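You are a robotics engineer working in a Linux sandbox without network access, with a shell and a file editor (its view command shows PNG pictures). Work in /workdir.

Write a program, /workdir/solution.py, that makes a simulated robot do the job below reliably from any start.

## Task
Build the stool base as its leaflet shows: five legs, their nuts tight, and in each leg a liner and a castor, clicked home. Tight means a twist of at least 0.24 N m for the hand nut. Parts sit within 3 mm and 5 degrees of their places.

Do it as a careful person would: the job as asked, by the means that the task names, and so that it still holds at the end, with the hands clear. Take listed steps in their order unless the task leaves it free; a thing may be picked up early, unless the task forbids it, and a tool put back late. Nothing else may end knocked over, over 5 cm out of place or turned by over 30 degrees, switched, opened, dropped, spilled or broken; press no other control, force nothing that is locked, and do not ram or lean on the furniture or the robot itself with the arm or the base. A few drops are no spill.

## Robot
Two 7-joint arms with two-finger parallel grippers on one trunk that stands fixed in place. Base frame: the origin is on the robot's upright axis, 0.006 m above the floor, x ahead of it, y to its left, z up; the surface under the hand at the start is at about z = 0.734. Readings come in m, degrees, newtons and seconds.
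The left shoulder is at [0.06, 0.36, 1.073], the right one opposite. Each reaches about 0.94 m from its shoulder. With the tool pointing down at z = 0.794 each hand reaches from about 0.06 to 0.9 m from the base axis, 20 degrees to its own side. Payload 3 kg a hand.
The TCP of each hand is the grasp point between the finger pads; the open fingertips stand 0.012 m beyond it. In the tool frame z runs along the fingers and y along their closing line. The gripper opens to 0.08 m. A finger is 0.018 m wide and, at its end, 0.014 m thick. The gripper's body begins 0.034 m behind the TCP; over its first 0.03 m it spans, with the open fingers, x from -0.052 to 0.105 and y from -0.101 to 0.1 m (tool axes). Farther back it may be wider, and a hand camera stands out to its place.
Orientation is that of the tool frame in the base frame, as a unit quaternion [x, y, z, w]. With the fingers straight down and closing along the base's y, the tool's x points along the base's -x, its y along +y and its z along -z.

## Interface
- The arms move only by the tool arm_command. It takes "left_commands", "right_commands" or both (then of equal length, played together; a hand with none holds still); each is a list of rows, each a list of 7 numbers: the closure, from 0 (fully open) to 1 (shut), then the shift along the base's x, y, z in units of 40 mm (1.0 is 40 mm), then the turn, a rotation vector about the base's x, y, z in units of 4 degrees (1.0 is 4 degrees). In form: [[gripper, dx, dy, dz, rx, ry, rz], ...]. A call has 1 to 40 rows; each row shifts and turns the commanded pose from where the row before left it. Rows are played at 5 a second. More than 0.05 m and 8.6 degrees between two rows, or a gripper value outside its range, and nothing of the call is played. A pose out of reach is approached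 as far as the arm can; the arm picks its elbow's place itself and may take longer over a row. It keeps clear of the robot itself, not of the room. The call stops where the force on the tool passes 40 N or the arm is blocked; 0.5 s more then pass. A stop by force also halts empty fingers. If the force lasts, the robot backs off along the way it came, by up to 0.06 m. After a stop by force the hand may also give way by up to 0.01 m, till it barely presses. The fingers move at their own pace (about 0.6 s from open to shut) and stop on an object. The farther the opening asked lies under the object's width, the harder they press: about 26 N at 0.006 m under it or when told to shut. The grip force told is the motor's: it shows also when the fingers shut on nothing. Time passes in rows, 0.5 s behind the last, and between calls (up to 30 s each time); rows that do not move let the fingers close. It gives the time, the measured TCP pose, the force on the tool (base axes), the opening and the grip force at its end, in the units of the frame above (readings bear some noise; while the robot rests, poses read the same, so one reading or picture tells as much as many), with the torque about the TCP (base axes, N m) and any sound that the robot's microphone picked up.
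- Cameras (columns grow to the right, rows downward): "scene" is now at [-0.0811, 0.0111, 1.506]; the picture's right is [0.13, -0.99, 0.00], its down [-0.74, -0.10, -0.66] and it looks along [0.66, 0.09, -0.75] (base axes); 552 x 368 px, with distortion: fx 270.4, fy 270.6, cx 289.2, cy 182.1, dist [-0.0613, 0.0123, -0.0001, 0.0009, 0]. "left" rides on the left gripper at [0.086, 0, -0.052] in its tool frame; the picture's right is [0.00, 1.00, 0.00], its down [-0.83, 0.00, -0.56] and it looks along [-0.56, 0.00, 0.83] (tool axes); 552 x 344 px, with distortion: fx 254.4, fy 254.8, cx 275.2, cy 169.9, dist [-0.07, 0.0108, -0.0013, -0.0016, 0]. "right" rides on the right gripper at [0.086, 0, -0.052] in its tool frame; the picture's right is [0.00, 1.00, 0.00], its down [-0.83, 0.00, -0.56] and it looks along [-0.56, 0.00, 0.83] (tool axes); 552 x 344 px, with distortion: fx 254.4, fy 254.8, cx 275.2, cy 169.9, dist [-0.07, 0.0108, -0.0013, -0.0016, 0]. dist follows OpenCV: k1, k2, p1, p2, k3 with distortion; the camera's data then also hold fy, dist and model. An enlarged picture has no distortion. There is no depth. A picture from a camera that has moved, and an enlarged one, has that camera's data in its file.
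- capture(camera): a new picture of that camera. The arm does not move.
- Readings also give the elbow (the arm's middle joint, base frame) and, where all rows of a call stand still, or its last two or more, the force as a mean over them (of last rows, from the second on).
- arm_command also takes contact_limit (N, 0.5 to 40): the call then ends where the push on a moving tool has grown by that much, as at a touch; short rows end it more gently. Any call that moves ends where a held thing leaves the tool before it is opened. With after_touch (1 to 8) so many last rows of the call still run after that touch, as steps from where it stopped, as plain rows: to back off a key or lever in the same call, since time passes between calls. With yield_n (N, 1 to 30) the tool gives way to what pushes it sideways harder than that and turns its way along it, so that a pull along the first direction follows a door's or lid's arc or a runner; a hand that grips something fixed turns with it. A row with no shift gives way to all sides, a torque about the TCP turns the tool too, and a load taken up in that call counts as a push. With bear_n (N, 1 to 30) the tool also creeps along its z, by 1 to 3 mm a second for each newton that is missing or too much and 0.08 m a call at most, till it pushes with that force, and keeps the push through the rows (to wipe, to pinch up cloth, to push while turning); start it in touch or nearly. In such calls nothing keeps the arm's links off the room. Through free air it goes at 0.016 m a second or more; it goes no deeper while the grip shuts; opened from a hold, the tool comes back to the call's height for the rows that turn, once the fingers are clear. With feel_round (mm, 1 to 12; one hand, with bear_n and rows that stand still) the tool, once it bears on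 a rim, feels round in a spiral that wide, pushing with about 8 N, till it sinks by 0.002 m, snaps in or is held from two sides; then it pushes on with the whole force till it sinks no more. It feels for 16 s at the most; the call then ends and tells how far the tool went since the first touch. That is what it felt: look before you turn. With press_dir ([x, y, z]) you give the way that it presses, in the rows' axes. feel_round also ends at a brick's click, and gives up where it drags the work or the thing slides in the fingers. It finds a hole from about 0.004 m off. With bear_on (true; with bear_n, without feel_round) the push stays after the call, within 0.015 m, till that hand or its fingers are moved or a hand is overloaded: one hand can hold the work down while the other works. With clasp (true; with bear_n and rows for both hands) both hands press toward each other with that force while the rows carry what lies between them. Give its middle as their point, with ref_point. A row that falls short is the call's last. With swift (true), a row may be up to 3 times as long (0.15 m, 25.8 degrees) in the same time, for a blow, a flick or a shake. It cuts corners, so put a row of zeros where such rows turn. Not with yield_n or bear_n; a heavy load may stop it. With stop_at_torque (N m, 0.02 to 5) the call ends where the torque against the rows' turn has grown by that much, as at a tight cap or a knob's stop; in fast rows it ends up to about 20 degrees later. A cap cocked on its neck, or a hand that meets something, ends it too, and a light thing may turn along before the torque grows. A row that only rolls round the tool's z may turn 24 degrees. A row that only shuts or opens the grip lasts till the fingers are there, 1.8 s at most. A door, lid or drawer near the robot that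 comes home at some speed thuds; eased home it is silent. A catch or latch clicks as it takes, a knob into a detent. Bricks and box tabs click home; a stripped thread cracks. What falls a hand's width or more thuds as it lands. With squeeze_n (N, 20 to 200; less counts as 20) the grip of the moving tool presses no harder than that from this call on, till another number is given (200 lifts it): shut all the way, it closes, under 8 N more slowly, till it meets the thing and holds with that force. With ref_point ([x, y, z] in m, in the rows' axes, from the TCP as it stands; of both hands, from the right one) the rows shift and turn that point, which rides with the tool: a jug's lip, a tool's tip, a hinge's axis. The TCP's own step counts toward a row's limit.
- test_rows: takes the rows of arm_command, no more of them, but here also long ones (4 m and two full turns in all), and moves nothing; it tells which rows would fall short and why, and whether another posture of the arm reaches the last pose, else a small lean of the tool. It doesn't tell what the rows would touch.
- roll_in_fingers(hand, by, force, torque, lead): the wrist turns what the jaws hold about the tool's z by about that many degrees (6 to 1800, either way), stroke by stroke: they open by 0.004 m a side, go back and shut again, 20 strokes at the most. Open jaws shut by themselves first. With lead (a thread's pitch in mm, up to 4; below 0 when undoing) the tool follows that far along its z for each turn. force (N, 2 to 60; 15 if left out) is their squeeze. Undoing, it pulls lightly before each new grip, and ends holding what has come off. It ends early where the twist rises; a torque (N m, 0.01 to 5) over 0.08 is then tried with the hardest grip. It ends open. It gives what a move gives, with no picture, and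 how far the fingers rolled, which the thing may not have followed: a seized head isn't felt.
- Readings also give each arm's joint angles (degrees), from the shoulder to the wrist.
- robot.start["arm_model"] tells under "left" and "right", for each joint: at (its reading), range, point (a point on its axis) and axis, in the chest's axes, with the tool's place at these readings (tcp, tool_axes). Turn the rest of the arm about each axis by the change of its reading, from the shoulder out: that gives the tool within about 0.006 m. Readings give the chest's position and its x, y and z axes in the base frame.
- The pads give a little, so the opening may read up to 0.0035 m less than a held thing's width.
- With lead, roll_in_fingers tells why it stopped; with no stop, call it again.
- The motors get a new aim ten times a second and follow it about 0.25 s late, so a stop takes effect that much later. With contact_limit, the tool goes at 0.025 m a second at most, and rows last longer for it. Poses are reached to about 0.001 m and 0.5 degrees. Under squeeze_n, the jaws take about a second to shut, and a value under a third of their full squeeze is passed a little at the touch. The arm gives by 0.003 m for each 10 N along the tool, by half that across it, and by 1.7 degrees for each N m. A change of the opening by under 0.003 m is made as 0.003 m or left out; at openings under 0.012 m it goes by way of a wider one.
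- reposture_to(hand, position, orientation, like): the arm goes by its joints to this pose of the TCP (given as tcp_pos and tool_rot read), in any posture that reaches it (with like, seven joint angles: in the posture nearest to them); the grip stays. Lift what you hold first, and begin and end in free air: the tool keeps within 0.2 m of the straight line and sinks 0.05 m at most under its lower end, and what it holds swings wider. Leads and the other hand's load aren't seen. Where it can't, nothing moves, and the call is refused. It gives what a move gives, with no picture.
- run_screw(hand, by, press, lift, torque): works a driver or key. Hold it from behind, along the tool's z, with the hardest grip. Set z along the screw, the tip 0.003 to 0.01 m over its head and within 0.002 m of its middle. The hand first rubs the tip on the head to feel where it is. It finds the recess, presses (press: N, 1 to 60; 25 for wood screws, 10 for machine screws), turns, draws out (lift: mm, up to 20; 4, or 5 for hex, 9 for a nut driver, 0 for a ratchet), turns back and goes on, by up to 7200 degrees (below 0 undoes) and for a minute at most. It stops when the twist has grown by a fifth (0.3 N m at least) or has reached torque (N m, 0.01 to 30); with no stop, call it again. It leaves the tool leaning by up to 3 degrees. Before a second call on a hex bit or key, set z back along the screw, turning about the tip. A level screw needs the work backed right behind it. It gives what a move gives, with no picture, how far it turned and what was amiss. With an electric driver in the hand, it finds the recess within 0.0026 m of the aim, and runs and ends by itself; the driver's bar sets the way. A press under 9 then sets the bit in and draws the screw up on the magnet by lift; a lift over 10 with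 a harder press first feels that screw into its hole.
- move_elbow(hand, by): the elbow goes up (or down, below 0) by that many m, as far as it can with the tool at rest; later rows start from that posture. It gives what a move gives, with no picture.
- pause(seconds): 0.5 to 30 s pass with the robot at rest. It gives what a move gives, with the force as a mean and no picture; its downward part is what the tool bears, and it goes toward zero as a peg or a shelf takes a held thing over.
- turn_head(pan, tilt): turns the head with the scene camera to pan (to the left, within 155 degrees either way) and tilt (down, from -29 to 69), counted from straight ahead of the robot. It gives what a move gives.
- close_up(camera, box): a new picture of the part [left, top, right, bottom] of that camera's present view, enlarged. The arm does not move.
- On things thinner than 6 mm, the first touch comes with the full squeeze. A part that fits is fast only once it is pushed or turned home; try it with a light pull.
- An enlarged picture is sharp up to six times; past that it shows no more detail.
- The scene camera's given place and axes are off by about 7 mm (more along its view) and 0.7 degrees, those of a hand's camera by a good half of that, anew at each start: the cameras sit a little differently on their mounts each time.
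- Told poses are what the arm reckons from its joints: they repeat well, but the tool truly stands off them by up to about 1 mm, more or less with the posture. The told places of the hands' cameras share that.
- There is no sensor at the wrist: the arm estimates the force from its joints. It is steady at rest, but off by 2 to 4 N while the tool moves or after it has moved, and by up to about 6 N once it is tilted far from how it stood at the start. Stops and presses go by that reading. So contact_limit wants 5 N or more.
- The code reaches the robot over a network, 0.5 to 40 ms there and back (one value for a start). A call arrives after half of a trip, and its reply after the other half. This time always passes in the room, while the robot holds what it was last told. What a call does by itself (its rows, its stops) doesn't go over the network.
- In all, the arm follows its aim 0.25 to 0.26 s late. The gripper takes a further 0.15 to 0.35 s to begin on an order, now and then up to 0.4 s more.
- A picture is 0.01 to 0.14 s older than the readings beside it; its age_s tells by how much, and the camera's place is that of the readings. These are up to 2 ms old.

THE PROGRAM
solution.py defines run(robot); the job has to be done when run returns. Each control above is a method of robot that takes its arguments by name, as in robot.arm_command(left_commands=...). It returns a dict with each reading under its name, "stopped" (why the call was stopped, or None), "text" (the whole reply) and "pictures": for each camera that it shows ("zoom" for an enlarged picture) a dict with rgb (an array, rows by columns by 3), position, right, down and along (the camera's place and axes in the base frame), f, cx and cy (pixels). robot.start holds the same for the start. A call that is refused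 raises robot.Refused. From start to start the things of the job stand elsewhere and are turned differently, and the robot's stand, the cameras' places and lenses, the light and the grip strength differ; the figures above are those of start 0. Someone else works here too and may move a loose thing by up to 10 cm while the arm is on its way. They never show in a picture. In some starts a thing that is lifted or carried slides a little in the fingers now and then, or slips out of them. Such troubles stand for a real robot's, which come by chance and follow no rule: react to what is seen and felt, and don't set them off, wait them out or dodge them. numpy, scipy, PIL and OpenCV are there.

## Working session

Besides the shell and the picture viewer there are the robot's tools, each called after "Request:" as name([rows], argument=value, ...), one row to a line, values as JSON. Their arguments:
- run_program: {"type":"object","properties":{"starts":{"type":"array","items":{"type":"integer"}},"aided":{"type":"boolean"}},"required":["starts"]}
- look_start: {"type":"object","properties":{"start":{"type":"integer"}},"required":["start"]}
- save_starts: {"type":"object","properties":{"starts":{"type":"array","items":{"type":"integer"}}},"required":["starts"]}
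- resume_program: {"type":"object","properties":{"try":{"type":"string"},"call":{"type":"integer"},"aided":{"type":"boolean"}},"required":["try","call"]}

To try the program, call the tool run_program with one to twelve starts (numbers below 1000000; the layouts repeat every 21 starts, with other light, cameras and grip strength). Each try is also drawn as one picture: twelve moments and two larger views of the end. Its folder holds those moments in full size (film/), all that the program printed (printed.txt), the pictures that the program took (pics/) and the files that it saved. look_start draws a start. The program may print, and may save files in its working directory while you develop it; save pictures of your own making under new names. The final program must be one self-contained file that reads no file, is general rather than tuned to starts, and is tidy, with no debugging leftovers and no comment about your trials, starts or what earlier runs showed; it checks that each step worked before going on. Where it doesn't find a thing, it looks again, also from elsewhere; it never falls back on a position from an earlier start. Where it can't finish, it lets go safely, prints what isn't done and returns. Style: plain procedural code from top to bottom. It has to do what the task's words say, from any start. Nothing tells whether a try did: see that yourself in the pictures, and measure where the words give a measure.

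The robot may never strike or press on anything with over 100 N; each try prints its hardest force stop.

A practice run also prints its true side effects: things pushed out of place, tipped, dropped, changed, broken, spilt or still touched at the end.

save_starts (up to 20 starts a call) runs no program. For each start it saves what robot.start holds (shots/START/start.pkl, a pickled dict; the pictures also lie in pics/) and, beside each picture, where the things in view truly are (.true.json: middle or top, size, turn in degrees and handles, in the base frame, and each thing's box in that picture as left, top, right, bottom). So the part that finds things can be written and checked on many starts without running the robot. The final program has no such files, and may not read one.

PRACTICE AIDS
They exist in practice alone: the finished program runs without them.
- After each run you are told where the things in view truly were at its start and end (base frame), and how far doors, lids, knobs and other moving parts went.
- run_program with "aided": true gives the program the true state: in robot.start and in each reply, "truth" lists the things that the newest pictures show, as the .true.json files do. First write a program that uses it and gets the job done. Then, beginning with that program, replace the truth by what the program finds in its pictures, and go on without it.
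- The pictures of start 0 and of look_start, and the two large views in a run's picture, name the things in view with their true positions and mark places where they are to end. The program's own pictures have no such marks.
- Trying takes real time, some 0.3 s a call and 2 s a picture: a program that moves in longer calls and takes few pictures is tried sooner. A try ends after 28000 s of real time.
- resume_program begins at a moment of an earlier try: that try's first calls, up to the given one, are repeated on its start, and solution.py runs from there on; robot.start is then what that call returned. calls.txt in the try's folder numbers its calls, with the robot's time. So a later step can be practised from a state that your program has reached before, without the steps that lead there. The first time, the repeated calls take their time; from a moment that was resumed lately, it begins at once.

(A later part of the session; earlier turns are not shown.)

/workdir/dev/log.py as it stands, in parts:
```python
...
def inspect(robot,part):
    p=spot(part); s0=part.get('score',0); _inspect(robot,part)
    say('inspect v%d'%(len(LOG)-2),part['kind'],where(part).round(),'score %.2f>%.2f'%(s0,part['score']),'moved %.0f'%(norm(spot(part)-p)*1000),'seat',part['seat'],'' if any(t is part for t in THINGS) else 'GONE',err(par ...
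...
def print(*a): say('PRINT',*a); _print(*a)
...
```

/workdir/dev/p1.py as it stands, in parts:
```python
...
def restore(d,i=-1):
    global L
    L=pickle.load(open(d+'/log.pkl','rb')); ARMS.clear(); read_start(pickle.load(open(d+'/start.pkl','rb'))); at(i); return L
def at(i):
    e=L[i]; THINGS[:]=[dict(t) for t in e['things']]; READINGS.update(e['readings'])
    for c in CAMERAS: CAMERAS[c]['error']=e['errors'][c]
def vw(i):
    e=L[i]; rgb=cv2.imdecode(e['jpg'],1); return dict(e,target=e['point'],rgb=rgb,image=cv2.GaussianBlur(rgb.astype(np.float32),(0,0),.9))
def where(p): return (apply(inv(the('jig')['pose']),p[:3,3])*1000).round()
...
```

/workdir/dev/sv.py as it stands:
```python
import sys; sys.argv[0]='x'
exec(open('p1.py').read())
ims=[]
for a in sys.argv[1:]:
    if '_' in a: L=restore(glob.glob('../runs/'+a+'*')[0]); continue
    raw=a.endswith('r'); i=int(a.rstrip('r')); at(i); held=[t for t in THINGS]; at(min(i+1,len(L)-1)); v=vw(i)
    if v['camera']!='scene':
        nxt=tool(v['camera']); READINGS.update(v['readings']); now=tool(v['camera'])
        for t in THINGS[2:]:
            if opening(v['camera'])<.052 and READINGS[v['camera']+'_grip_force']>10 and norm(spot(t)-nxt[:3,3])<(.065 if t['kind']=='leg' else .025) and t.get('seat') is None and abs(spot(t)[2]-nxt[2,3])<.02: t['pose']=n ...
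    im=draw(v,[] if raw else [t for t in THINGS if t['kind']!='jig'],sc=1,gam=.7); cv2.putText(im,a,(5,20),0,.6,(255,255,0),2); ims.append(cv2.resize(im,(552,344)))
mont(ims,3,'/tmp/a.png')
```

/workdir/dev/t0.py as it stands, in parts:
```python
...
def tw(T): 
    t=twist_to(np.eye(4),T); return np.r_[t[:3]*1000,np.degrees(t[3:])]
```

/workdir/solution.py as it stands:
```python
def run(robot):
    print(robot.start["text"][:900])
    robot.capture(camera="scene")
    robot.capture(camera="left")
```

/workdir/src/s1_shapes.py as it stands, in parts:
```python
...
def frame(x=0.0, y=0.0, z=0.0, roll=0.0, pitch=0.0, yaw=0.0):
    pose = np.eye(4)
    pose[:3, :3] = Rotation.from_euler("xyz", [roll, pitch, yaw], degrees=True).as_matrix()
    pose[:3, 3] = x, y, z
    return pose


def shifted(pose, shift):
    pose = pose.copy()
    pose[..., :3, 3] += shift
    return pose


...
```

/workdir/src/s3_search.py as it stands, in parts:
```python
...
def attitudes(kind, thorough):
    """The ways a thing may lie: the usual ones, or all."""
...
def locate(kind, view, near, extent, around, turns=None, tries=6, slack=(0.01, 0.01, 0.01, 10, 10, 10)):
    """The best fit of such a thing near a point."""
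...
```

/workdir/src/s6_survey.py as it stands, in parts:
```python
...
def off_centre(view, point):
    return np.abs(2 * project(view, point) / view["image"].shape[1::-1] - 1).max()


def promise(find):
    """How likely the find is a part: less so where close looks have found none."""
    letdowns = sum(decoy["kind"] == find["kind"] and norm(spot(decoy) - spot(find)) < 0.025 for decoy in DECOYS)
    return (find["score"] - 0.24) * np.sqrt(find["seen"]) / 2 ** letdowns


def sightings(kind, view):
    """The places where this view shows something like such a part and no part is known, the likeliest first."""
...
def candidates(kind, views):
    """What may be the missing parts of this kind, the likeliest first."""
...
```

```bash
cd /workdir/dev; cp /tmp/keep.py ../solution.py; ./o 024_start2141 . 170 | grep -A22 "PLAN liner 4" | head -40; ./o 024_start2141 "castor" 170 | grep -E "inspect|PLAN" | head -30; echo; ./o 024_start1016 "castor" 170 | grep -E "inspect|PLAN|slipped" | sed -n 6,30p
```

```text
#1098 PLAN liner 4 liner [-53 337 28] left cost 0.2 grip [-1 1 11] 26 0 lean 10 cam+0.2 -> 4 lean 10 cam+0.2 3s
#1101 confirm v181 liner True 0.86 [-0.2 0.7 0.2 0 -0.1 0] err [0.6 0 -0.4] tilt 0/0
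#1105 PRINT liner 5: the hand met something on its way down
#1112 PLAN liner 4 liner [-54 337 28] left cost 0.3 grip [-1 1 11] 26 0 lean 10 cam-0.2 -> 4 lean 10 cam-0.2 3s
#1115 confirm v188 liner True 0.89 [0.3 -0.3 0.1 0 0 0] err [0.9 -0.4 -0.3] tilt 0/0
#1119 PRINT liner 5: the hand met something on its way down
#1126 PLAN liner 4 liner [-53 337 28] left cost 0.3 grip [-1 0 11] 26 0 lean 10 cam+0.2 -> 4 lean 10 cam+0.2 4s
#1129 confirm v195 liner True 0.87 [-0.5 0.2 0.2 0 0 0] err [0.4 -0.2 -0.2] tilt 0/0
#1133 PRINT liner 5: the hand met something on its way down
#1140 PLAN liner 4 liner [-54 337 29] left cost 0.3 grip [-1 -1 11] 26 0 lean 10 cam-0.2 -> 4 lean 10 cam-0.2 5s
#1143 confirm v202 liner True 0.89 [0.5 0.2 0.1 0 0 0] err [0.9 0 -0.1] tilt 0/0
#1154 hold v203 0.57 n164 [0.6 0.1 0.4 0.3 0.3 -0.1] open 0.0234 err [0 -0.6 -0.7] tilt 0/1
#1155 sight v204 0.62 n136 [4.3 1.2 0 0]
#1158 hold v205 0.59 n163 [-0.5 -0.2 0.3 0.4 -0.4 0] open 0.0234 err [0.2 -0.3 -0.1] tilt 1/0
#1159 sight v206 0.62 n243 [0.1 0 0 0]
#1177 push p15 short -0.6 from [0.2 -0.1] end [0.2 -0.2 -0.6 -0.3 -0.2 0] F [-0.7 0.3 29.1] open 23.4 11:5 10:8 8:9 7:15 5:17 3:18 0:20 -1:27 -1:26 -1:29
#1181 confirm v207 liner True 0.88 [0.9 -0.6 0 0 0 0] err [0.7 0 0] tilt 0/0
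#1184 confirm v208 liner True 0.86 [-0.7 0.2 0.1 0 0 0] err [0 0.2 0.1] tilt 0/0
#1196 push p16 short -0.1 from [-0.1 0] end [0 0 -0.1 0 -0.3 0.1] F [1.2 0.6 32.5] open 0.0 0:7 0:13 -0:20 -0:27 -0:30 -0:32
#1200 confirm v209 liner True 0.87 [0.1 0.1 0.1 0 0 0] err [0.1 0.4 0.1] tilt 0/0
#1200 DONE liner 4 wall 2856
#1200 PLAN liner 1 liner [-129 337 28] left cost 0.9 grip [-2 0 12] 26 0 lean 20 cam-0.3 -> 1 lean 20 cam-0.3 2s
#1203 confirm v210 liner True 0.86 [-0.5 0.1 0.4 0 0.1 0] err [-0.4 -0.4 -0.8] tilt 0/0
#1212 hold v211 0.58 n168 [-0.2 0.1 -0.6 0 0.1 0] open 0.0248 err [-0.5 -0.4 -0.6] tilt 0/1
#1213 sight v212 0.72 n151 [-2.9 1.3 0.3 0]
#1216 hold v213 0.63 n168 [0 0 0.2 -0.1 0 0] open 0.0248 err [-0.1 -0.1 -0.5] tilt 0/1
#1217 sight v214 0.67 n274 [0 -0.2 0.1 0]
#1242 push p17 short -1.2 from [0.1 -0.4] end [-0.2 0.2 -1.2 -0.2 -0.3 0.2] F [-0.3 -0.4 28.4] open 24.8 15:4 14:6 14:6 14:9 14:9 14:10 14:10 14:9 12:3 10:6 9:9 8:13 5:13
#1246 confirm v215 liner True 0.83 [0.2 -0.4 0 0 0 0] err [0.2 -1 0.1] tilt 0/0
#1250 confirm v216 liner True 0.84 [0.1 0.4 0 0 0 0] err [0.3 -0.6 0.1] tilt 0/0
#1263 push p18 short -0.0 from [-0.3 0] end [0.2 0.1 0 0.3 -0.3 0] F [2.4 0.3 32.1] open 0.0 0:6 -0:12 -0:18 -0:23 -0:29 -0:31 -0:32
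#1267 confirm v217 liner True 0.84 [0 0.2 0 0 0 0] err [0.3 -0.4 0.1] tilt 0/0
#65 inspect v36 castor [38 400 54] 0.51>0.61 moved 8 seat None err [76.9 7.9 -0.8] tilt 0/3
#69 inspect v38 castor [131 164 22] 0.57>0.63 moved 2 seat None err [240.9 31.7 -0.5] tilt 90/90
#73 inspect v40 castor [-168 130 23] 0.55>0.53 moved 3 seat None err [0.7 0 -0.2] tilt 90/90
#78 inspect v42 castor [-6 -450 15] 0.41>0.21 moved 25 seat None GONE err [242.9 -571.2 -9.5] tilt 84/90
#82 inspect v44 castor [-125 155 23] 0.48>0.63 moved 4 seat None err [0.2 -0.2 -0.1] tilt 90/90
#86 inspect v46 castor [-53 -480 -16] 0.35>0.50 moved 81 seat None err [176.3 -600.8 -29.7] tilt 130/90
#1327 PLAN castor 2 castor [38 400 54] left cost 0.2 grip [-13 0 0] 45 0 lean 0 cam-0.0 -> 2 lean 0 cam-0.0 4s
#1366 PLAN castor 3 castor [-125 155 23] left cost 6.5 grip [0 16 0] 50 0 lean 30 cam+0.5 -> 3 lean 60 cam-0.9 4s
#1402 PLAN castor 4 castor [-168 130 23] left cost 4.8 grip [0 -16 0] 50 0 lean 30 cam+0.5 -> 4 lean 60 cam-0.9 3s
#1445 PLAN castor 1 castor [131 164 22] left cost 6.4 grip [0 -16 0] 50 0 lean 30 cam+0.5 -> None lean 30 cam+0.5 7s
#1477 inspect v254 castor [-100 -310 22] 0.62>0.62 moved 1 seat None err [-242.8 -447.6 -52.7] tilt 90/0
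#1477 PLAN castor 1 castor [-100 -310 22] right cost 3.4 grip [0 0 0] 50 0 lean 30 cam+0.5 -> 1 lean 60 cam-0.9 1s

#85 inspect v46 castor [118 325 54] 0.34>0.18 moved 35 seat None GONE err [238.5 -70.5 24.9] tilt 159/3
#89 inspect v48 castor [-232 326 35] 0.34>0.22 moved 14 seat None GONE err [-117.1 -88.2 -5.3] tilt 99/3
#93 inspect v50 castor [-87 -280 43] 0.41>0.20 moved 30 seat None GONE err [35.6 -487.6 10.9] tilt 46/90
#97 inspect v52 castor [53 506 6] 0.31>0.20 moved 38 seat None GONE err [161.9 114.7 -23.8] tilt 150/3
#154 inspect v80 castor [280 585 3] 0.26>0.22 moved 33 seat None GONE err [392.2 205.4 -40] tilt 84/3
#307 inspect v105 castor [151 -267 2] 0.36>0.16 moved 46 seat None GONE err [276.4 -490 -12.3] tilt 130/90
#312 inspect v107 castor [59 507 1] 0.31>0.20 moved 38 seat None GONE err [157.4 109.5 -41.3] tilt 87/4
#316 inspect v109 castor [189 135 86] 0.28>0.14 moved 25 seat None GONE err [303.7 -89.4 67.4] tilt 108/90
#322 inspect v111 castor [236 -456 61] 0.28>0.19 moved 41 seat None GONE err [370.5 -660.2 28.1] tilt 42/90
#343 inspect v119 castor [229 143 17] 0.38>0.58 moved 1 seat None err [337.2 -67.9 -1.3] tilt 111/90
#1352 PLAN castor 2 castor [38 400 55] left cost 0.5 grip [-13 0 0] 45 0 lean 10 cam-0.2 -> 2 lean 10 cam-0.2 4s
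#1404 PLAN castor 3 castor [229 143 17] left cost 9.8 grip [0 -16 0] 50 0 lean 9 cam-0.1 slant 3 -> None lean 30 cam-0.5 5s
#1416 PRINT castor 4: the castor has slipped out of the fingers
#1427 inspect v259 castor [49 -300 11] 0.58>0.03 moved 16 seat None GONE err [177.7 -528.5 -12] tilt 91/90
#1431 inspect v261 castor [193 -486 -23] 0.34>0.55 moved 90 seat None err [314.5 -691.7 -37.4] tilt 128/90
#1431 PLAN castor 3 castor [-114 399 55] left cost 0.2 grip [-13 0 0] 45 0 lean 0 cam-0.0 -> 3 lean 0 cam-0.0 5s
#1475 PLAN castor 4 castor [-126 230 23] left cost 4.4 grip [0 -16 0] 50 0 lean 30 cam+0.5 -> 4 lean 60 cam-0.9 5s
#1484 PRINT castor 5: the castor has slipped out of the fingers
#1495 inspect v276 castor [-153 215 24] 0.55>0.53 moved 31 seat None err [-1 -0.5 -0.8] tilt 85/85
#1495 PLAN castor 4 castor [-153 215 24] left cost 3.6 grip [0 0 0] 45 0 lean 25 cam+0.4 slant 1 -> 4 lean 60 cam-0.9 2s
#1537 PLAN castor 1 castor [-215 465 15] left cost 4.7 grip [0 -16 0] 50 0 lean 45 cam+0.6 slant -17 -> 1 lean 45 cam-0.7 1s
#1590 inspect v296 castor [180 -499 -49] 0.55>0.22 moved 32 seat None GONE err [251.3 -301.4 -111.7] tilt 149/0
#1594 inspect v298 castor [178 -431 32] 0.33>0.21 moved 30 seat None GONE err [257.9 -244.6 -49.9] tilt 54/0
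#1598 inspect v300 castor [-57 -33 35] 0.27>0.18 moved 25 seat None GONE err [26 158.6 -34.2] tilt 111/0
#1602 inspect v302 castor [-285 -167 26] 0.29>0.19 moved 25 seat None GONE err [-218.8 33 -52.5] tilt 69/0
```

```bash
cd /workdir/dev; python3 sv.py 024_start2141 46 47 181 024_start1016 261 262 119 120 259r 260r; cat > r5.py <<'E'
exec(open('p1.py').read())
for d,I in (('024_start2141',(20,46,181,260)),('024_start1016',(119,252,255,259,300))):
    restore('../runs/'+d)
    for i in I: print(i,[(where(frame(*t['centre'])).tolist(),t['tilt']) for t in L[i]['truth'] if t['name']=='new castor'])
E
python3 r5.py;  ./o 024_start1016 . 170 | grep -A5 "#1404 PLAN"
```

```text
20 [([-175.0, 142.0, 23.0], 90), ([-120.0, 167.0, 23.0], 90), ([-40.0, 400.0, 42.0], 3)]
46 [([-175.0, 142.0, 23.0], 90), ([-120.0, 167.0, 23.0], 90), ([-40.0, 400.0, 42.0], 3)]
181 [([-175.0, 142.0, 23.0], 90), ([-120.0, 167.0, 23.0], 90), ([-40.0, 400.0, 42.0], 4)]
260 [([-62.0, 219.0, 75.0], 0), ([189.0, 123.0, 75.0], 0), ([-39.0, 402.0, 42.0], 4)]
119 [([-228.0, 465.0, 15.0], 87), ([-114.0, 399.0, 42.0], 4), ([-119.0, 217.0, 23.0], 90)]
252 [([-227.0, 467.0, 15.0], 88), ([-114.0, 399.0, 42.0], 4), ([-119.0, 217.0, 23.0], 90)]
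255 [([-227.0, 467.0, 15.0], 88), ([-114.0, 399.0, 42.0], 4), ([-119.0, 217.0, 23.0], 90)]
259 [([-227.0, 467.0, 15.0], 88), ([-114.0, 399.0, 42.0], 4), ([-119.0, 217.0, 23.0], 90)]
300 [([-74.0, -193.0, 74.0], 0), ([161.0, 122.0, 74.0], 0), ([-55.0, 204.0, 74.0], 0)]
#1404 PLAN castor 3 castor [229 143 17] left cost 9.8 grip [0 -16 0] 50 0 lean 9 cam-0.1 slant 3 -> None lean 30 cam-0.5 5s
#1407 confirm v252 castor True 0.53 [1.1 -0.4 0 -0.1 -0.1 -1.1] err [338.3 -68.1 -1.3] tilt 111/90
#1416 STOP reposture_to stopped (left hand): the held thing left the tool; the commanded pose is now the measured one
#1416 TEXT heard: thud
#1416 PRINT castor 4: the castor has slipped out of the fingers
#1427 inspect v259 castor [49 -300 11] 0.58>0.03 moved 16 seat None GONE err [177.7 -528.5 -12] tilt 91/90
```

View /tmp/a.png

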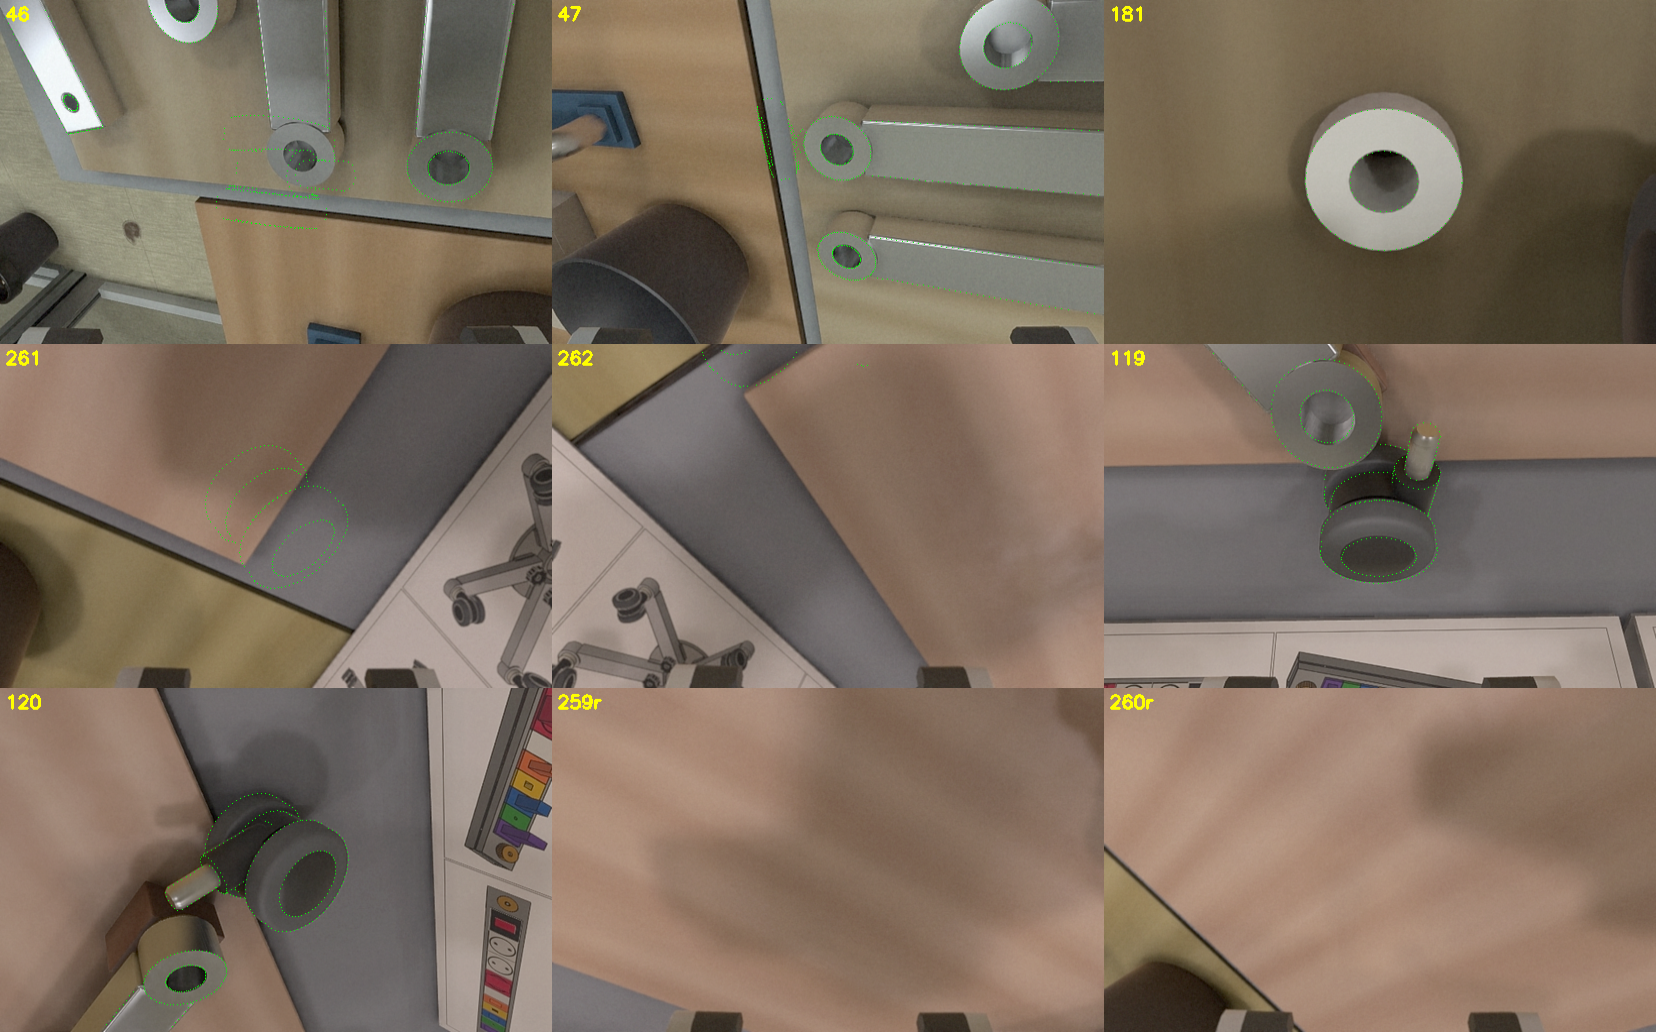

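```bash
cd /workdir/dev; cat c1.py; cat > r8.py <<'E'
exec(open('p1.py').read())
for d,i0,I,tr in (('024_start2141',36,range(20,26),(-40,400,55)),('024_start1016',36,range(20,26),(229,143,17))):
    restore('../runs/'+d); at(i0); THINGS[:]=[t for t in THINGS if t['kind']!='castor']; V=[vw(i) for i in I]
    for v in V: print([where(frame(*p)).tolist() for p in islice(sightings('castor',v),9)])
    for f in sorted(candidates('castor',V),key=promise)[::-1][:16]: print(where(f['pose']),'%.2f n%d %.1f'%(f['score'],f['seen'],promise(f)),end='; ')
    print()
E
python3 r8.py | sed 's/\.0//g'; python3 sv.py 024_start2141 20r 21r 024_start1016 23r 21r
```

```text
exec(open('p1.py').read())
# simulate the head pass of the first survey, with the first known places as truth
for s in sys.argv[1:]:
    L=restore(glob.glob('../runs/'+s+'*')[0]); k=max(range(26,90),key=lambda i:(sum(bool(t.get('sure')) for t in L[i]['things'][2:]),-i)); at(k); J=the('jig')['pose']; T=[t for t in THINGS[2:] if t.get('sure')]
    if '020_start73' in s: T.append(dict(kind='castor',pose=J@frame(.229,.416,.017)))
    if '020_start67' in s: T.append(dict(kind='nut',pose=J@frame(.099,.278,.033)))
    del THINGS[2:]; V=[vw(i) for i in range(20,26)]; out=[]; t0=time.time()
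    for kind in ("leg", "castor", "liner", "nut"):
        finds=candidates(kind,V); out.append(kind)
        for _ in range(missing(kind)+4):
            finds=sorted(filter(has_room,finds),key=promise)
            if finds and missing(kind):
                f=finds.pop(); t=min([t for t in T if t['kind']==kind],key=lambda t:norm(spot(t)-spot(f))); d=norm(spot(t)-spot(f))
                if d<.025 and not any(t is x for x in THINGS): THINGS.append(t); out.append('%.0f'%(d*1000))
                else: DECOYS.append(f); out.append('X%s'%where(f['pose']).astype(int))
        if missing(kind): out.append('MISS %s'%[where(t['pose']) for t in T if t['kind']==kind and not any(t is x for x in THINGS)])
    print(s,*out,'%.0fs'%(time.time()-t0),flush=True)
[[-28, 406, 48], [35, 401, 48], [-232, 258, 42], [-231, 320, 42], [76, 262, 48], [-158, 257, 48], [-54, 607, 12], [-130, 270, 48], [74, 567, 12]]
[[-32, 403, 48], [45, 403, 48], [202, 599, 12], [159, 565, 12], [88, 544, 12], [54, 549, 12], [129, 548, 12], [16, 594, 12], [54, 493, 12]]
[[-170, 129, 24], [-30, -2, 68], [-125, 154, 24], [-231, 264, 44], [-129, 269, 48], [-53, 269, 48], [-202, 269, 48], [-160, 265, 48], [22, 269, 48]]
[[130, 165, 24], [-16, 6, 68], [83, 258, 48], [-17, -59, 48], [-51, 45, 48], [-56, 240, 24], [60, 312, 48], [-2, 146, 24]]
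[[-42, -76, 24], [80, -230, 28], [-80, -271, 26], [-11, -433, 24], [-63, -437, 48], [-229, -410, 24], [-133, -358, 24], [-10, -273, 24], [-224, -445, 24]]
[[97, -237, 48], [129, -250, 46], [-44, -61, 24], [-16, -452, 24], [-6, -79, 24], [207, -455, 24], [-17, -282, 24], [167, -455, 24], [-17, -400, 24]]
[ 44. 403.  49.] 0.51 n616 6.7; [ 43. 403.  50.] 0.51 n616 6.6; [134. 164.  21.] 0.57 n322 5.9; [-167.  130.   20.] 0.55 n231 4.7; [ -28. -460.   17.] 0.41 n468 3.8; [-122.  156.   19.] 0.48 n221 3.6; [ -68. -437.   52.] 0.35 n584 2.7; [ -15. -446.   38.] 0.32 n616 2.1; [ 155. -462.   15.] 0.36 n257 1.9; [  -5. -283.   30.] 0.32 n480 1.7; [ 53. 504.   4.] 0.29 n614 1.2; [-237.  312.   40.] 0.28 n458 0.9; [ 119. -243.   36.] 0.30 n245 0.9; [ 209. -442.   33.] 0.29 n270 0.8; [  -3. -396.   28.] 0.27 n454 0.6; 
[[-107, 406, 48], [53, 407, 48], [-126, 224, 24], [-216, 470, 12], [-94, 255, 24], [72, 255, 48], [-55, 269, 48], [-231, 308, 36], [-169, 255, 48]]
[[47, 406, 48], [85, 467, 12], [-111, 404, 48], [30, 271, 48], [253, 564, 12], [10, 588, 12], [58, 549, 12], [154, 602, 12], [103, 282, 48]]
[[-126, 232, 24], [-29, -7, 62], [-232, 264, 40], [-54, 267, 48], [-204, 263, 48], [-162, 265, 48], [-129, 266, 48], [21, 268, 48], [-17, -72, 48]]
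[[-28, -12, 54], [251, 147, 12], [-56, 42, 48], [65, 267, 48], [-10, 268, 48], [-47, 269, 48], [-19, -61, 48], [-104, 242, 24], [240, 101, 12]]
[[-30, -61, 48], [-40, -72, 24], [-79, -452, 30], [-16, -277, 24], [-79, -284, 24], [-150, -282, 38], [-78, -313, 44], [-267, -178, 12], [-180, -368, 24]]
[[208, -457, 24], [-76, -280, 44], [-29, -100, 24], [-55, -241, 24], [190, -218, 24], [140, -279, 46], [192, -328, 24], [207, -412, 24]]
[-108.  405.   48.] 0.65 n463 8.7; [-107.  406.   47.] 0.61 n497 8.2; [ 47. 406.  47.] 0.60 n478 7.9; [ 46. 405.  48.] 0.60 n486 7.9; [-123.  231.   20.] 0.55 n494 7; [-123.  231.   19.] 0.53 n550 6.7; [-211.  470.   11.] 0.56 n276 5.4; [ -82. -284.   61.] 0.44 n536 4.6; [ -83. -303.   61.] 0.41 n514 3.8; [116. 291.  47.] 0.34 n834 2.9; [-232.  312.   36.] 0.34 n481 2.2; [ 67. 538.  20.] 0.31 n624 1.9; [254. 153.  13.] 0.34 n288 1.7; [ 85. 463.  14.] 0.30 n394 1.3; [ 204. -408.   35.] 0.30 n295 1.1; [-181. -380.   23.] 0.29 n280 0.9; 
```

View /tmp/a.png

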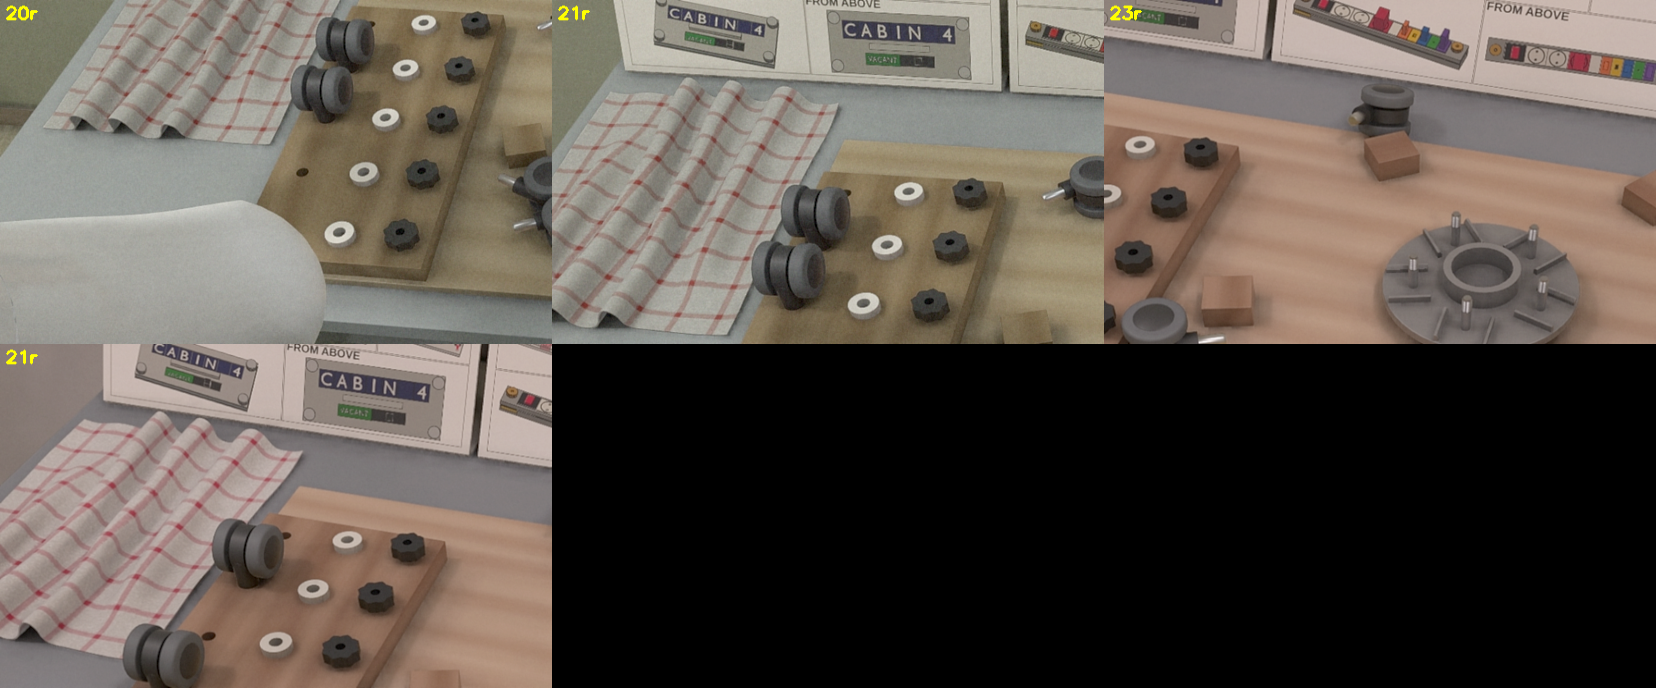

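```bash
cd /workdir/dev; cat > r8.py <<'E'
exec(open('p1.py').read())
_fit=fit
def fit(things,views,slack,around,*a,**k):
    p=things[0]['pose']; _fit(things,views,slack,around,*a,**k); t=things[0]
    if len(a)<2: print('   ',where(p),tw(inv(frame(*p[:3,3]))@t['pose']@inv(shifted(p,-p[:3,3]))).round(),'%.2f n%d'%(t['score'],t['seen']),'z',t['pose'][:3,2])
restore('../runs/024_start2141'); at(36); THINGS[:]=[t for t in THINGS if t['kind']!='castor']; V=[vw(i) for i in range(20,26)]
for v in V[:2]:
    point=next(sightings('castor',v)); f=locate('castor',v,point,.012,THINGS,attitudes('castor',True),4,NEAR); fit([f],[o for o in V if off_centre(o,point)<1],NEAR,THINGS); print()
restore('../runs/024_start1016'); at(261); Q=[vw(261),vw(262)]
def look_closely(*a): return Q.pop(0)
p=THINGS[-1]; inspect(None,p); print(where(p['pose']),p['score'],p['seen'])
E
python3 r8.py | sed 's/  */ /g'
```

```text
 [-31. 414. 51.] [ 3. 1. -2. 1. -5. -0.] 0.22 n284 z [-0.84 -0.51 0.19]
 [-26. 412. 54.] [ 0. 2. -3. 1. -5. -0.] 0.21 n292 z [ 0.42 -0.17 0.89]
 [-30. 412. 51.] [ 4. 1. 1. 3. -5. -6.] 0.24 n285 z [ 0.36 0.48 -0.8 ]
 [-33. 413. 48.] [ 2. 2. -1. -2. -5. 1.] 0.25 n299 z [-0.31 -0.43 0.85]
 [-30. 414. 47.] [ 1. 1. -2. -2. -0. 1.] 0.23 n264 z [-0.31 -0.41 0.86]
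 [-29. 415. 45.] [ 2. 1. -2. 0. 0. -0.] 0.23 n508 z [-0.31 -0.42 0.86]

 [-33. 412. 52.] [ 4. 1. -1. 2. -3. -2.] 0.22 n299 z [-0.85 -0.49 0.2 ]
 [-34. 411. 51.] [ 2. 1. -2. -2. -7. 1.] 0.22 n315 z [-0.34 -0.44 0.83]
 [-27. 411. 57.] [-1. 2. -5. -0. -6. 1.] 0.22 n267 z [ 0.41 -0.14 0.9 ]
 [-31. 411. 54.] [ 4. 1. -1. 4. -9. -5.] 0.18 n308 z [-0.34 0.26 -0.9 ]
 [-32. 413. 49.] [ 1. 1. -1. -0. -1. -0.] 0.21 n271 z [-0.35 -0.43 0.83]
 [-31. 413. 47.] [ 2. 2. -2. 0. -0. -0.] 0.22 n535 z [-0.36 -0.43 0.83]

 [ 182. -437. 43.] [ 13. -31. -43. 1. -3. -2.] 0.33 n227 z [0.86 0.32 0.41]
 [ 178. -435. 41.] [-1. -5. -6. -1. -6. 1.] 0.20 n228 z [0.37 0.63 0.68]
 [ 227. -429. 52.] [-1. -1. 0. -2. 5. 0.] 0.07 n215 z [0.6 0.76 0.27]
 [ 224. -427. 50.] [-4. 7. 8. 3. 2. -1.] 0.12 n216 z [ 0.97 0.25 -0.02]
 [ 226. -426. 50.] [-2. 2. 1. -5. -5. 4.] 0.14 n219 z [0.99 0.07 0.08]
 [ 227. -429. 52.] [-3. 8. 7. 2. 3. -2.] 0.14 n197 z [-0.36 -0.87 0.34]
 [ 194. -469. 0.] [ 6. -12. -17. -1. -0. -0.] 0.51 n134 z [0.85 0.32 0.41]
 [ 227. -416. 51.] [-5. -2. 8. 1. -2. -3.] 0.08 n192 z [-0.41 0.01 0.91]
 [ 227. -416. 51.] [-5. -7. 10. 0. -4. -2.] 0.07 n228 z [-0.45 0.01 0.89]
 [ 226. -414. 52.] [-5. -5. 8. 8. 1. -1.] 0.08 n231 z [ 0.37 0.12 -0.92]
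 [ 226. -414. 52.] [-6. -1. 9. -2. 1. -2.] 0.07 n220 z [-0.04 -1. 0.04]
 [ 226. -414. 52.] [-6. -1. 9. 7. 3. 1.] 0.08 n235 z [-0.02 0.99 0.13]
 [ 227. -416. 51.] [-7. -7. 11. -1. 1. -1.] 0.08 n225 z [-0.01 -1. 0.01]
 [ 222. -418. 59.] [-1. 4. 1. -0. 0. 0.] 0.08 n193 z [-0.41 0.01 0.91]
 [ 198. -422. 40.] [ 1. -5. 2. -2. 14. 2.] 0.06 n490 z [-0.5 0.75 0.44]
 [ 200. -481. -17.] [-7. -5. -6. -0. 0. -0.] 0.59 n112 z [0.86 0.32 0.41]
 [ 221. -414. 60.] [-9. 4. 15. 2. 5. 3.] 0.14 n450 z [-0.32 -0.04 0.95]
 [ 193. -486. -23.] [ 0. -0. -0. -0. -0. 0.] 0.55 n123 z [ 0.63 -0.47 -0.62]
[ 193. -486. -23.] 0.5461029410454776 123
```

```bash
cd /workdir/dev; grep -h -A1 "heard: snap" ../runs/024*/out.txt | grep push | sed 's/  */ /g; s/.*short/short/; s/from.*open//' | cut -c1-100 | head -24; grep -c "snap" ../runs/024*/out.txt | tr '\n' ' '; echo; ./o 024_start2123 . 230 | grep -B14 "could not be set" | grep -E "PLAN|push|PRINT|hold"; ./o 024_start2126 . 230 | grep -B12 "could not be set"| grep -E "PLAN|push|PRINT|hold|TEXT"; ./o 024_start2160 . 170 | grep -B2 -A4 "no way was"
```

```text
short -0.3  45.0 1:3 1:7 1:10 0:14 0:17 -0:19
short -2.2  48.8 1:5 1:8 -0:12 -2:14 -2:18
short -0.8  49.0 19:5 19:5 15:3 14:3 12:3 11:3 9:3 1:7 1:9 -0:14 -1:18 -1:22
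short -0.8  48.8 1:4 1:8 0:14 -1:18
short -0.1  48.6 2:3 1:10 1:14 1:22 -0:26
short -0.5  45.1 1:6 1:9 0:12 -0:16 -0:16
short -0.3  49.2 1:4 1:9 0:12 0:17 -0:20
short 0.0  49.2 1:11 1:17 0:24
short 0.3  49.6 1:9 1:16 0:21
short -0.7  48.5 1:5 1:11 -0:16 -1:20
short -0.7  45.0 1:3 1:6 0:8 0:13 -1:17 -1:15
short -0.3  45.0 1:3 1:6 1:10 0:13 -0:16
short 0.4  49.3 1:8 1:15 0:23
short -0.3  48.6 1:8 1:13 -0:18
short -0.4  48.6 1:6 1:13 -0:16 -0:20
short 0.4  45.1 21:3 21:5 21:5 21:5 21:5 21:5 21:4 21:6 21:6 21:6 21:5 21:6 21:6 3:4 2:8 1:9 1:13 1:
short -0.3  45.0 1:5 1:8 1:14 0:17 -0:18
short 0.3  45.0 1:7 1:13 0:23
short -0.3  49.0 1:7 1:10 1:14 -0:20
short -0.6  48.9 1:3 1:7 1:10 0:14 -1:16
short -0.4  49.1 1:7 1:12 1:15 -0:18 -0:22
short -0.1  48.9 19:3 2:3 1:7 1:12 -0:14
short -2.2  48.6 1:7 0:14 0:15 -1:21 -2:26
short -0.5  48.6 1:7 0:15 -0:19
../runs/024_start1002/out.txt:5 ../runs/024_start1003/out.txt:5 ../runs/024_start1014/out.txt:5 ../runs/024_start1016/out.txt:4 ../runs/024_start1018/out.txt:5 ../runs/024_start2107/out.txt:5 ../runs/024_start2117/out.txt:5 ../runs/024_start2118/out.txt:5 ../runs/024_start2123/out.txt:5 ../runs/024_start2126/out.txt:5 ../runs/024_start2141/out.txt:4 ../runs/024_start2160/out.txt:5 
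#408 hold v122 0.59 n141 [0.4 0 0.1 -0.6 0 0] open 0.032 err [0.2 0 -1] tilt 1/1
#439 push p4 short 1.3 from [0.4 -0.1] end [1.7 1.3 1.3 0 0 -0.1] F [0.2 2.4 7.5] open 32.0 2:3 1:5 1:6 1:8
#443 PLAN leg 0 leg [-215 -299 13] right cost 4.2 grip [-44 0 6] 32 0 lean 30 cam+0.5 -> None lean 30 cam+0.5 4s
#456 hold v126 0.63 n79 [-1 -0.4 1.7 -0.1 -0.7 -0.2] open 0.032 err [-0.6 0.5 -1.7] tilt 1/0
#459 hold v127 0.73 n74 [1.3 0.1 -2.1 0.1 -1.8 -0.2] open 0.032 err [-0.9 1.1 1.1] tilt 2/1
#462 hold v128 0.67 n73 [-2.2 0.5 3.6 0.1 1.8 0.3] open 0.032 err [-0.4 0.6 -3.3] tilt 2/3
#465 hold v129 0.66 n74 [-0.2 0 0.4 0 -0.2 0.1] open 0.032 err [-0.7 0.5 -3.5] tilt 0/1
#468 hold v130 0.73 n74 [6 -0.3 -1.6 0.1 -1.8 -0.3] open 0.032 err [-2.3 4.5 0.7] tilt 2/1
#471 hold v131 0.65 n82 [-7.5 0.4 1.1 0 1.5 0.3] open 0.032 err [0.3 0 -3.7] tilt 1/3
#472 PRINT leg 1: the leg could not be set in place
#1034 push p13 short 15.2 from [0 -0.1] end [-2.6 -0.2 15.2 0.1 -0.4 -0.1] F [3 2.2 6.9] open 23.2 16:4 16:5 16:6 16:7 16:7 16:7 16:7 16:7 16:7 16:6 16:8 16:8 16:8 16:7 16:6 16:7 16:9 15:8 15:8 15:9 15:7
#1037 hold v186 0.54 n126 [-0.3 -0.6 -0.7 -0.3 0 -0.1] open 0.0232 err [0.7 -1.2 -0.2] tilt 0/0
#1041 hold v188 0.64 n128 [0 0.3 -0.4 -0.1 0.1 -0.1] open 0.0232 err [0.5 -1 0.5] tilt 0/0
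#1066 push p14 short 15.8 from [-0.3 0] end [-2.6 -0.2 15.8 0.4 -0.2 0] F [2.3 0 8.2] open 23.2 16:4 16:5 16:6 16:7 16:7 16:8 16:7 16:8 16:7 16:7 16:7 16:8 16:8 16:6 16:8 16:8 16:9 16:9 16:8 16:8 16:8
#1069 hold v190 0.54 n127 [-0.1 0.3 0.1 -0.2 -0.1 -0.1] open 0.0232 err [1 -1.5 0.6] tilt 0/0
#1073 hold v192 0.63 n127 [0.1 -0.2 -0.1 0 0.2 0] open 0.0232 err [0.6 -1.3 1] tilt 0/0
#1102 push p15 short 16.0 from [0.3 0.8] end [-2.6 0.1 16 0.2 -0.2 0.2] F [1.7 3.6 8.2] open 23.2 16:5 16:5 16:6 16:7 16:6 16:8 16:8 16:8 16:7 16:7 16:7 16:7 16:7 16:6 16:8 16:8 16:8 16:8 16:9 16:7 16:8
#1103 PRINT liner 3: the liner could not be set in place
#387 confirm v96 leg True 0.62 [0.1 0.3 0.4 0.1 0 -0.2] err [-0.5 -0.1 -0.7] tilt 0/0
#404 inspect v97 leg [-226 -345 6] 0.65>0.17 moved 7 seat None GONE err [-92.5 23.7 -7] tilt 61/0
#404 PRINT leg 1: no way was found to bring a leg there
#415 inspect v105 leg [-146 26 27] 0.00>0.08 moved 30 seat None GONE err [-95.8 -109 -10.7] tilt 25/0
#419 inspect v107 leg [-38 126 42] 0.62>0.26 moved 20 seat None GONE err [3.2 -0.8 5.1] tilt 0/0
#423 inspect v109 leg [110 78 38] 0.70>0.55 moved 25 seat 3 GONE err [0.7 0 0.3] tilt 6/0
#427 inspect v111 leg [-136 -376 12] 0.69>0.64 moved 3 seat None err [-0.4 -0.4 -0.7] tilt 0/0
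```

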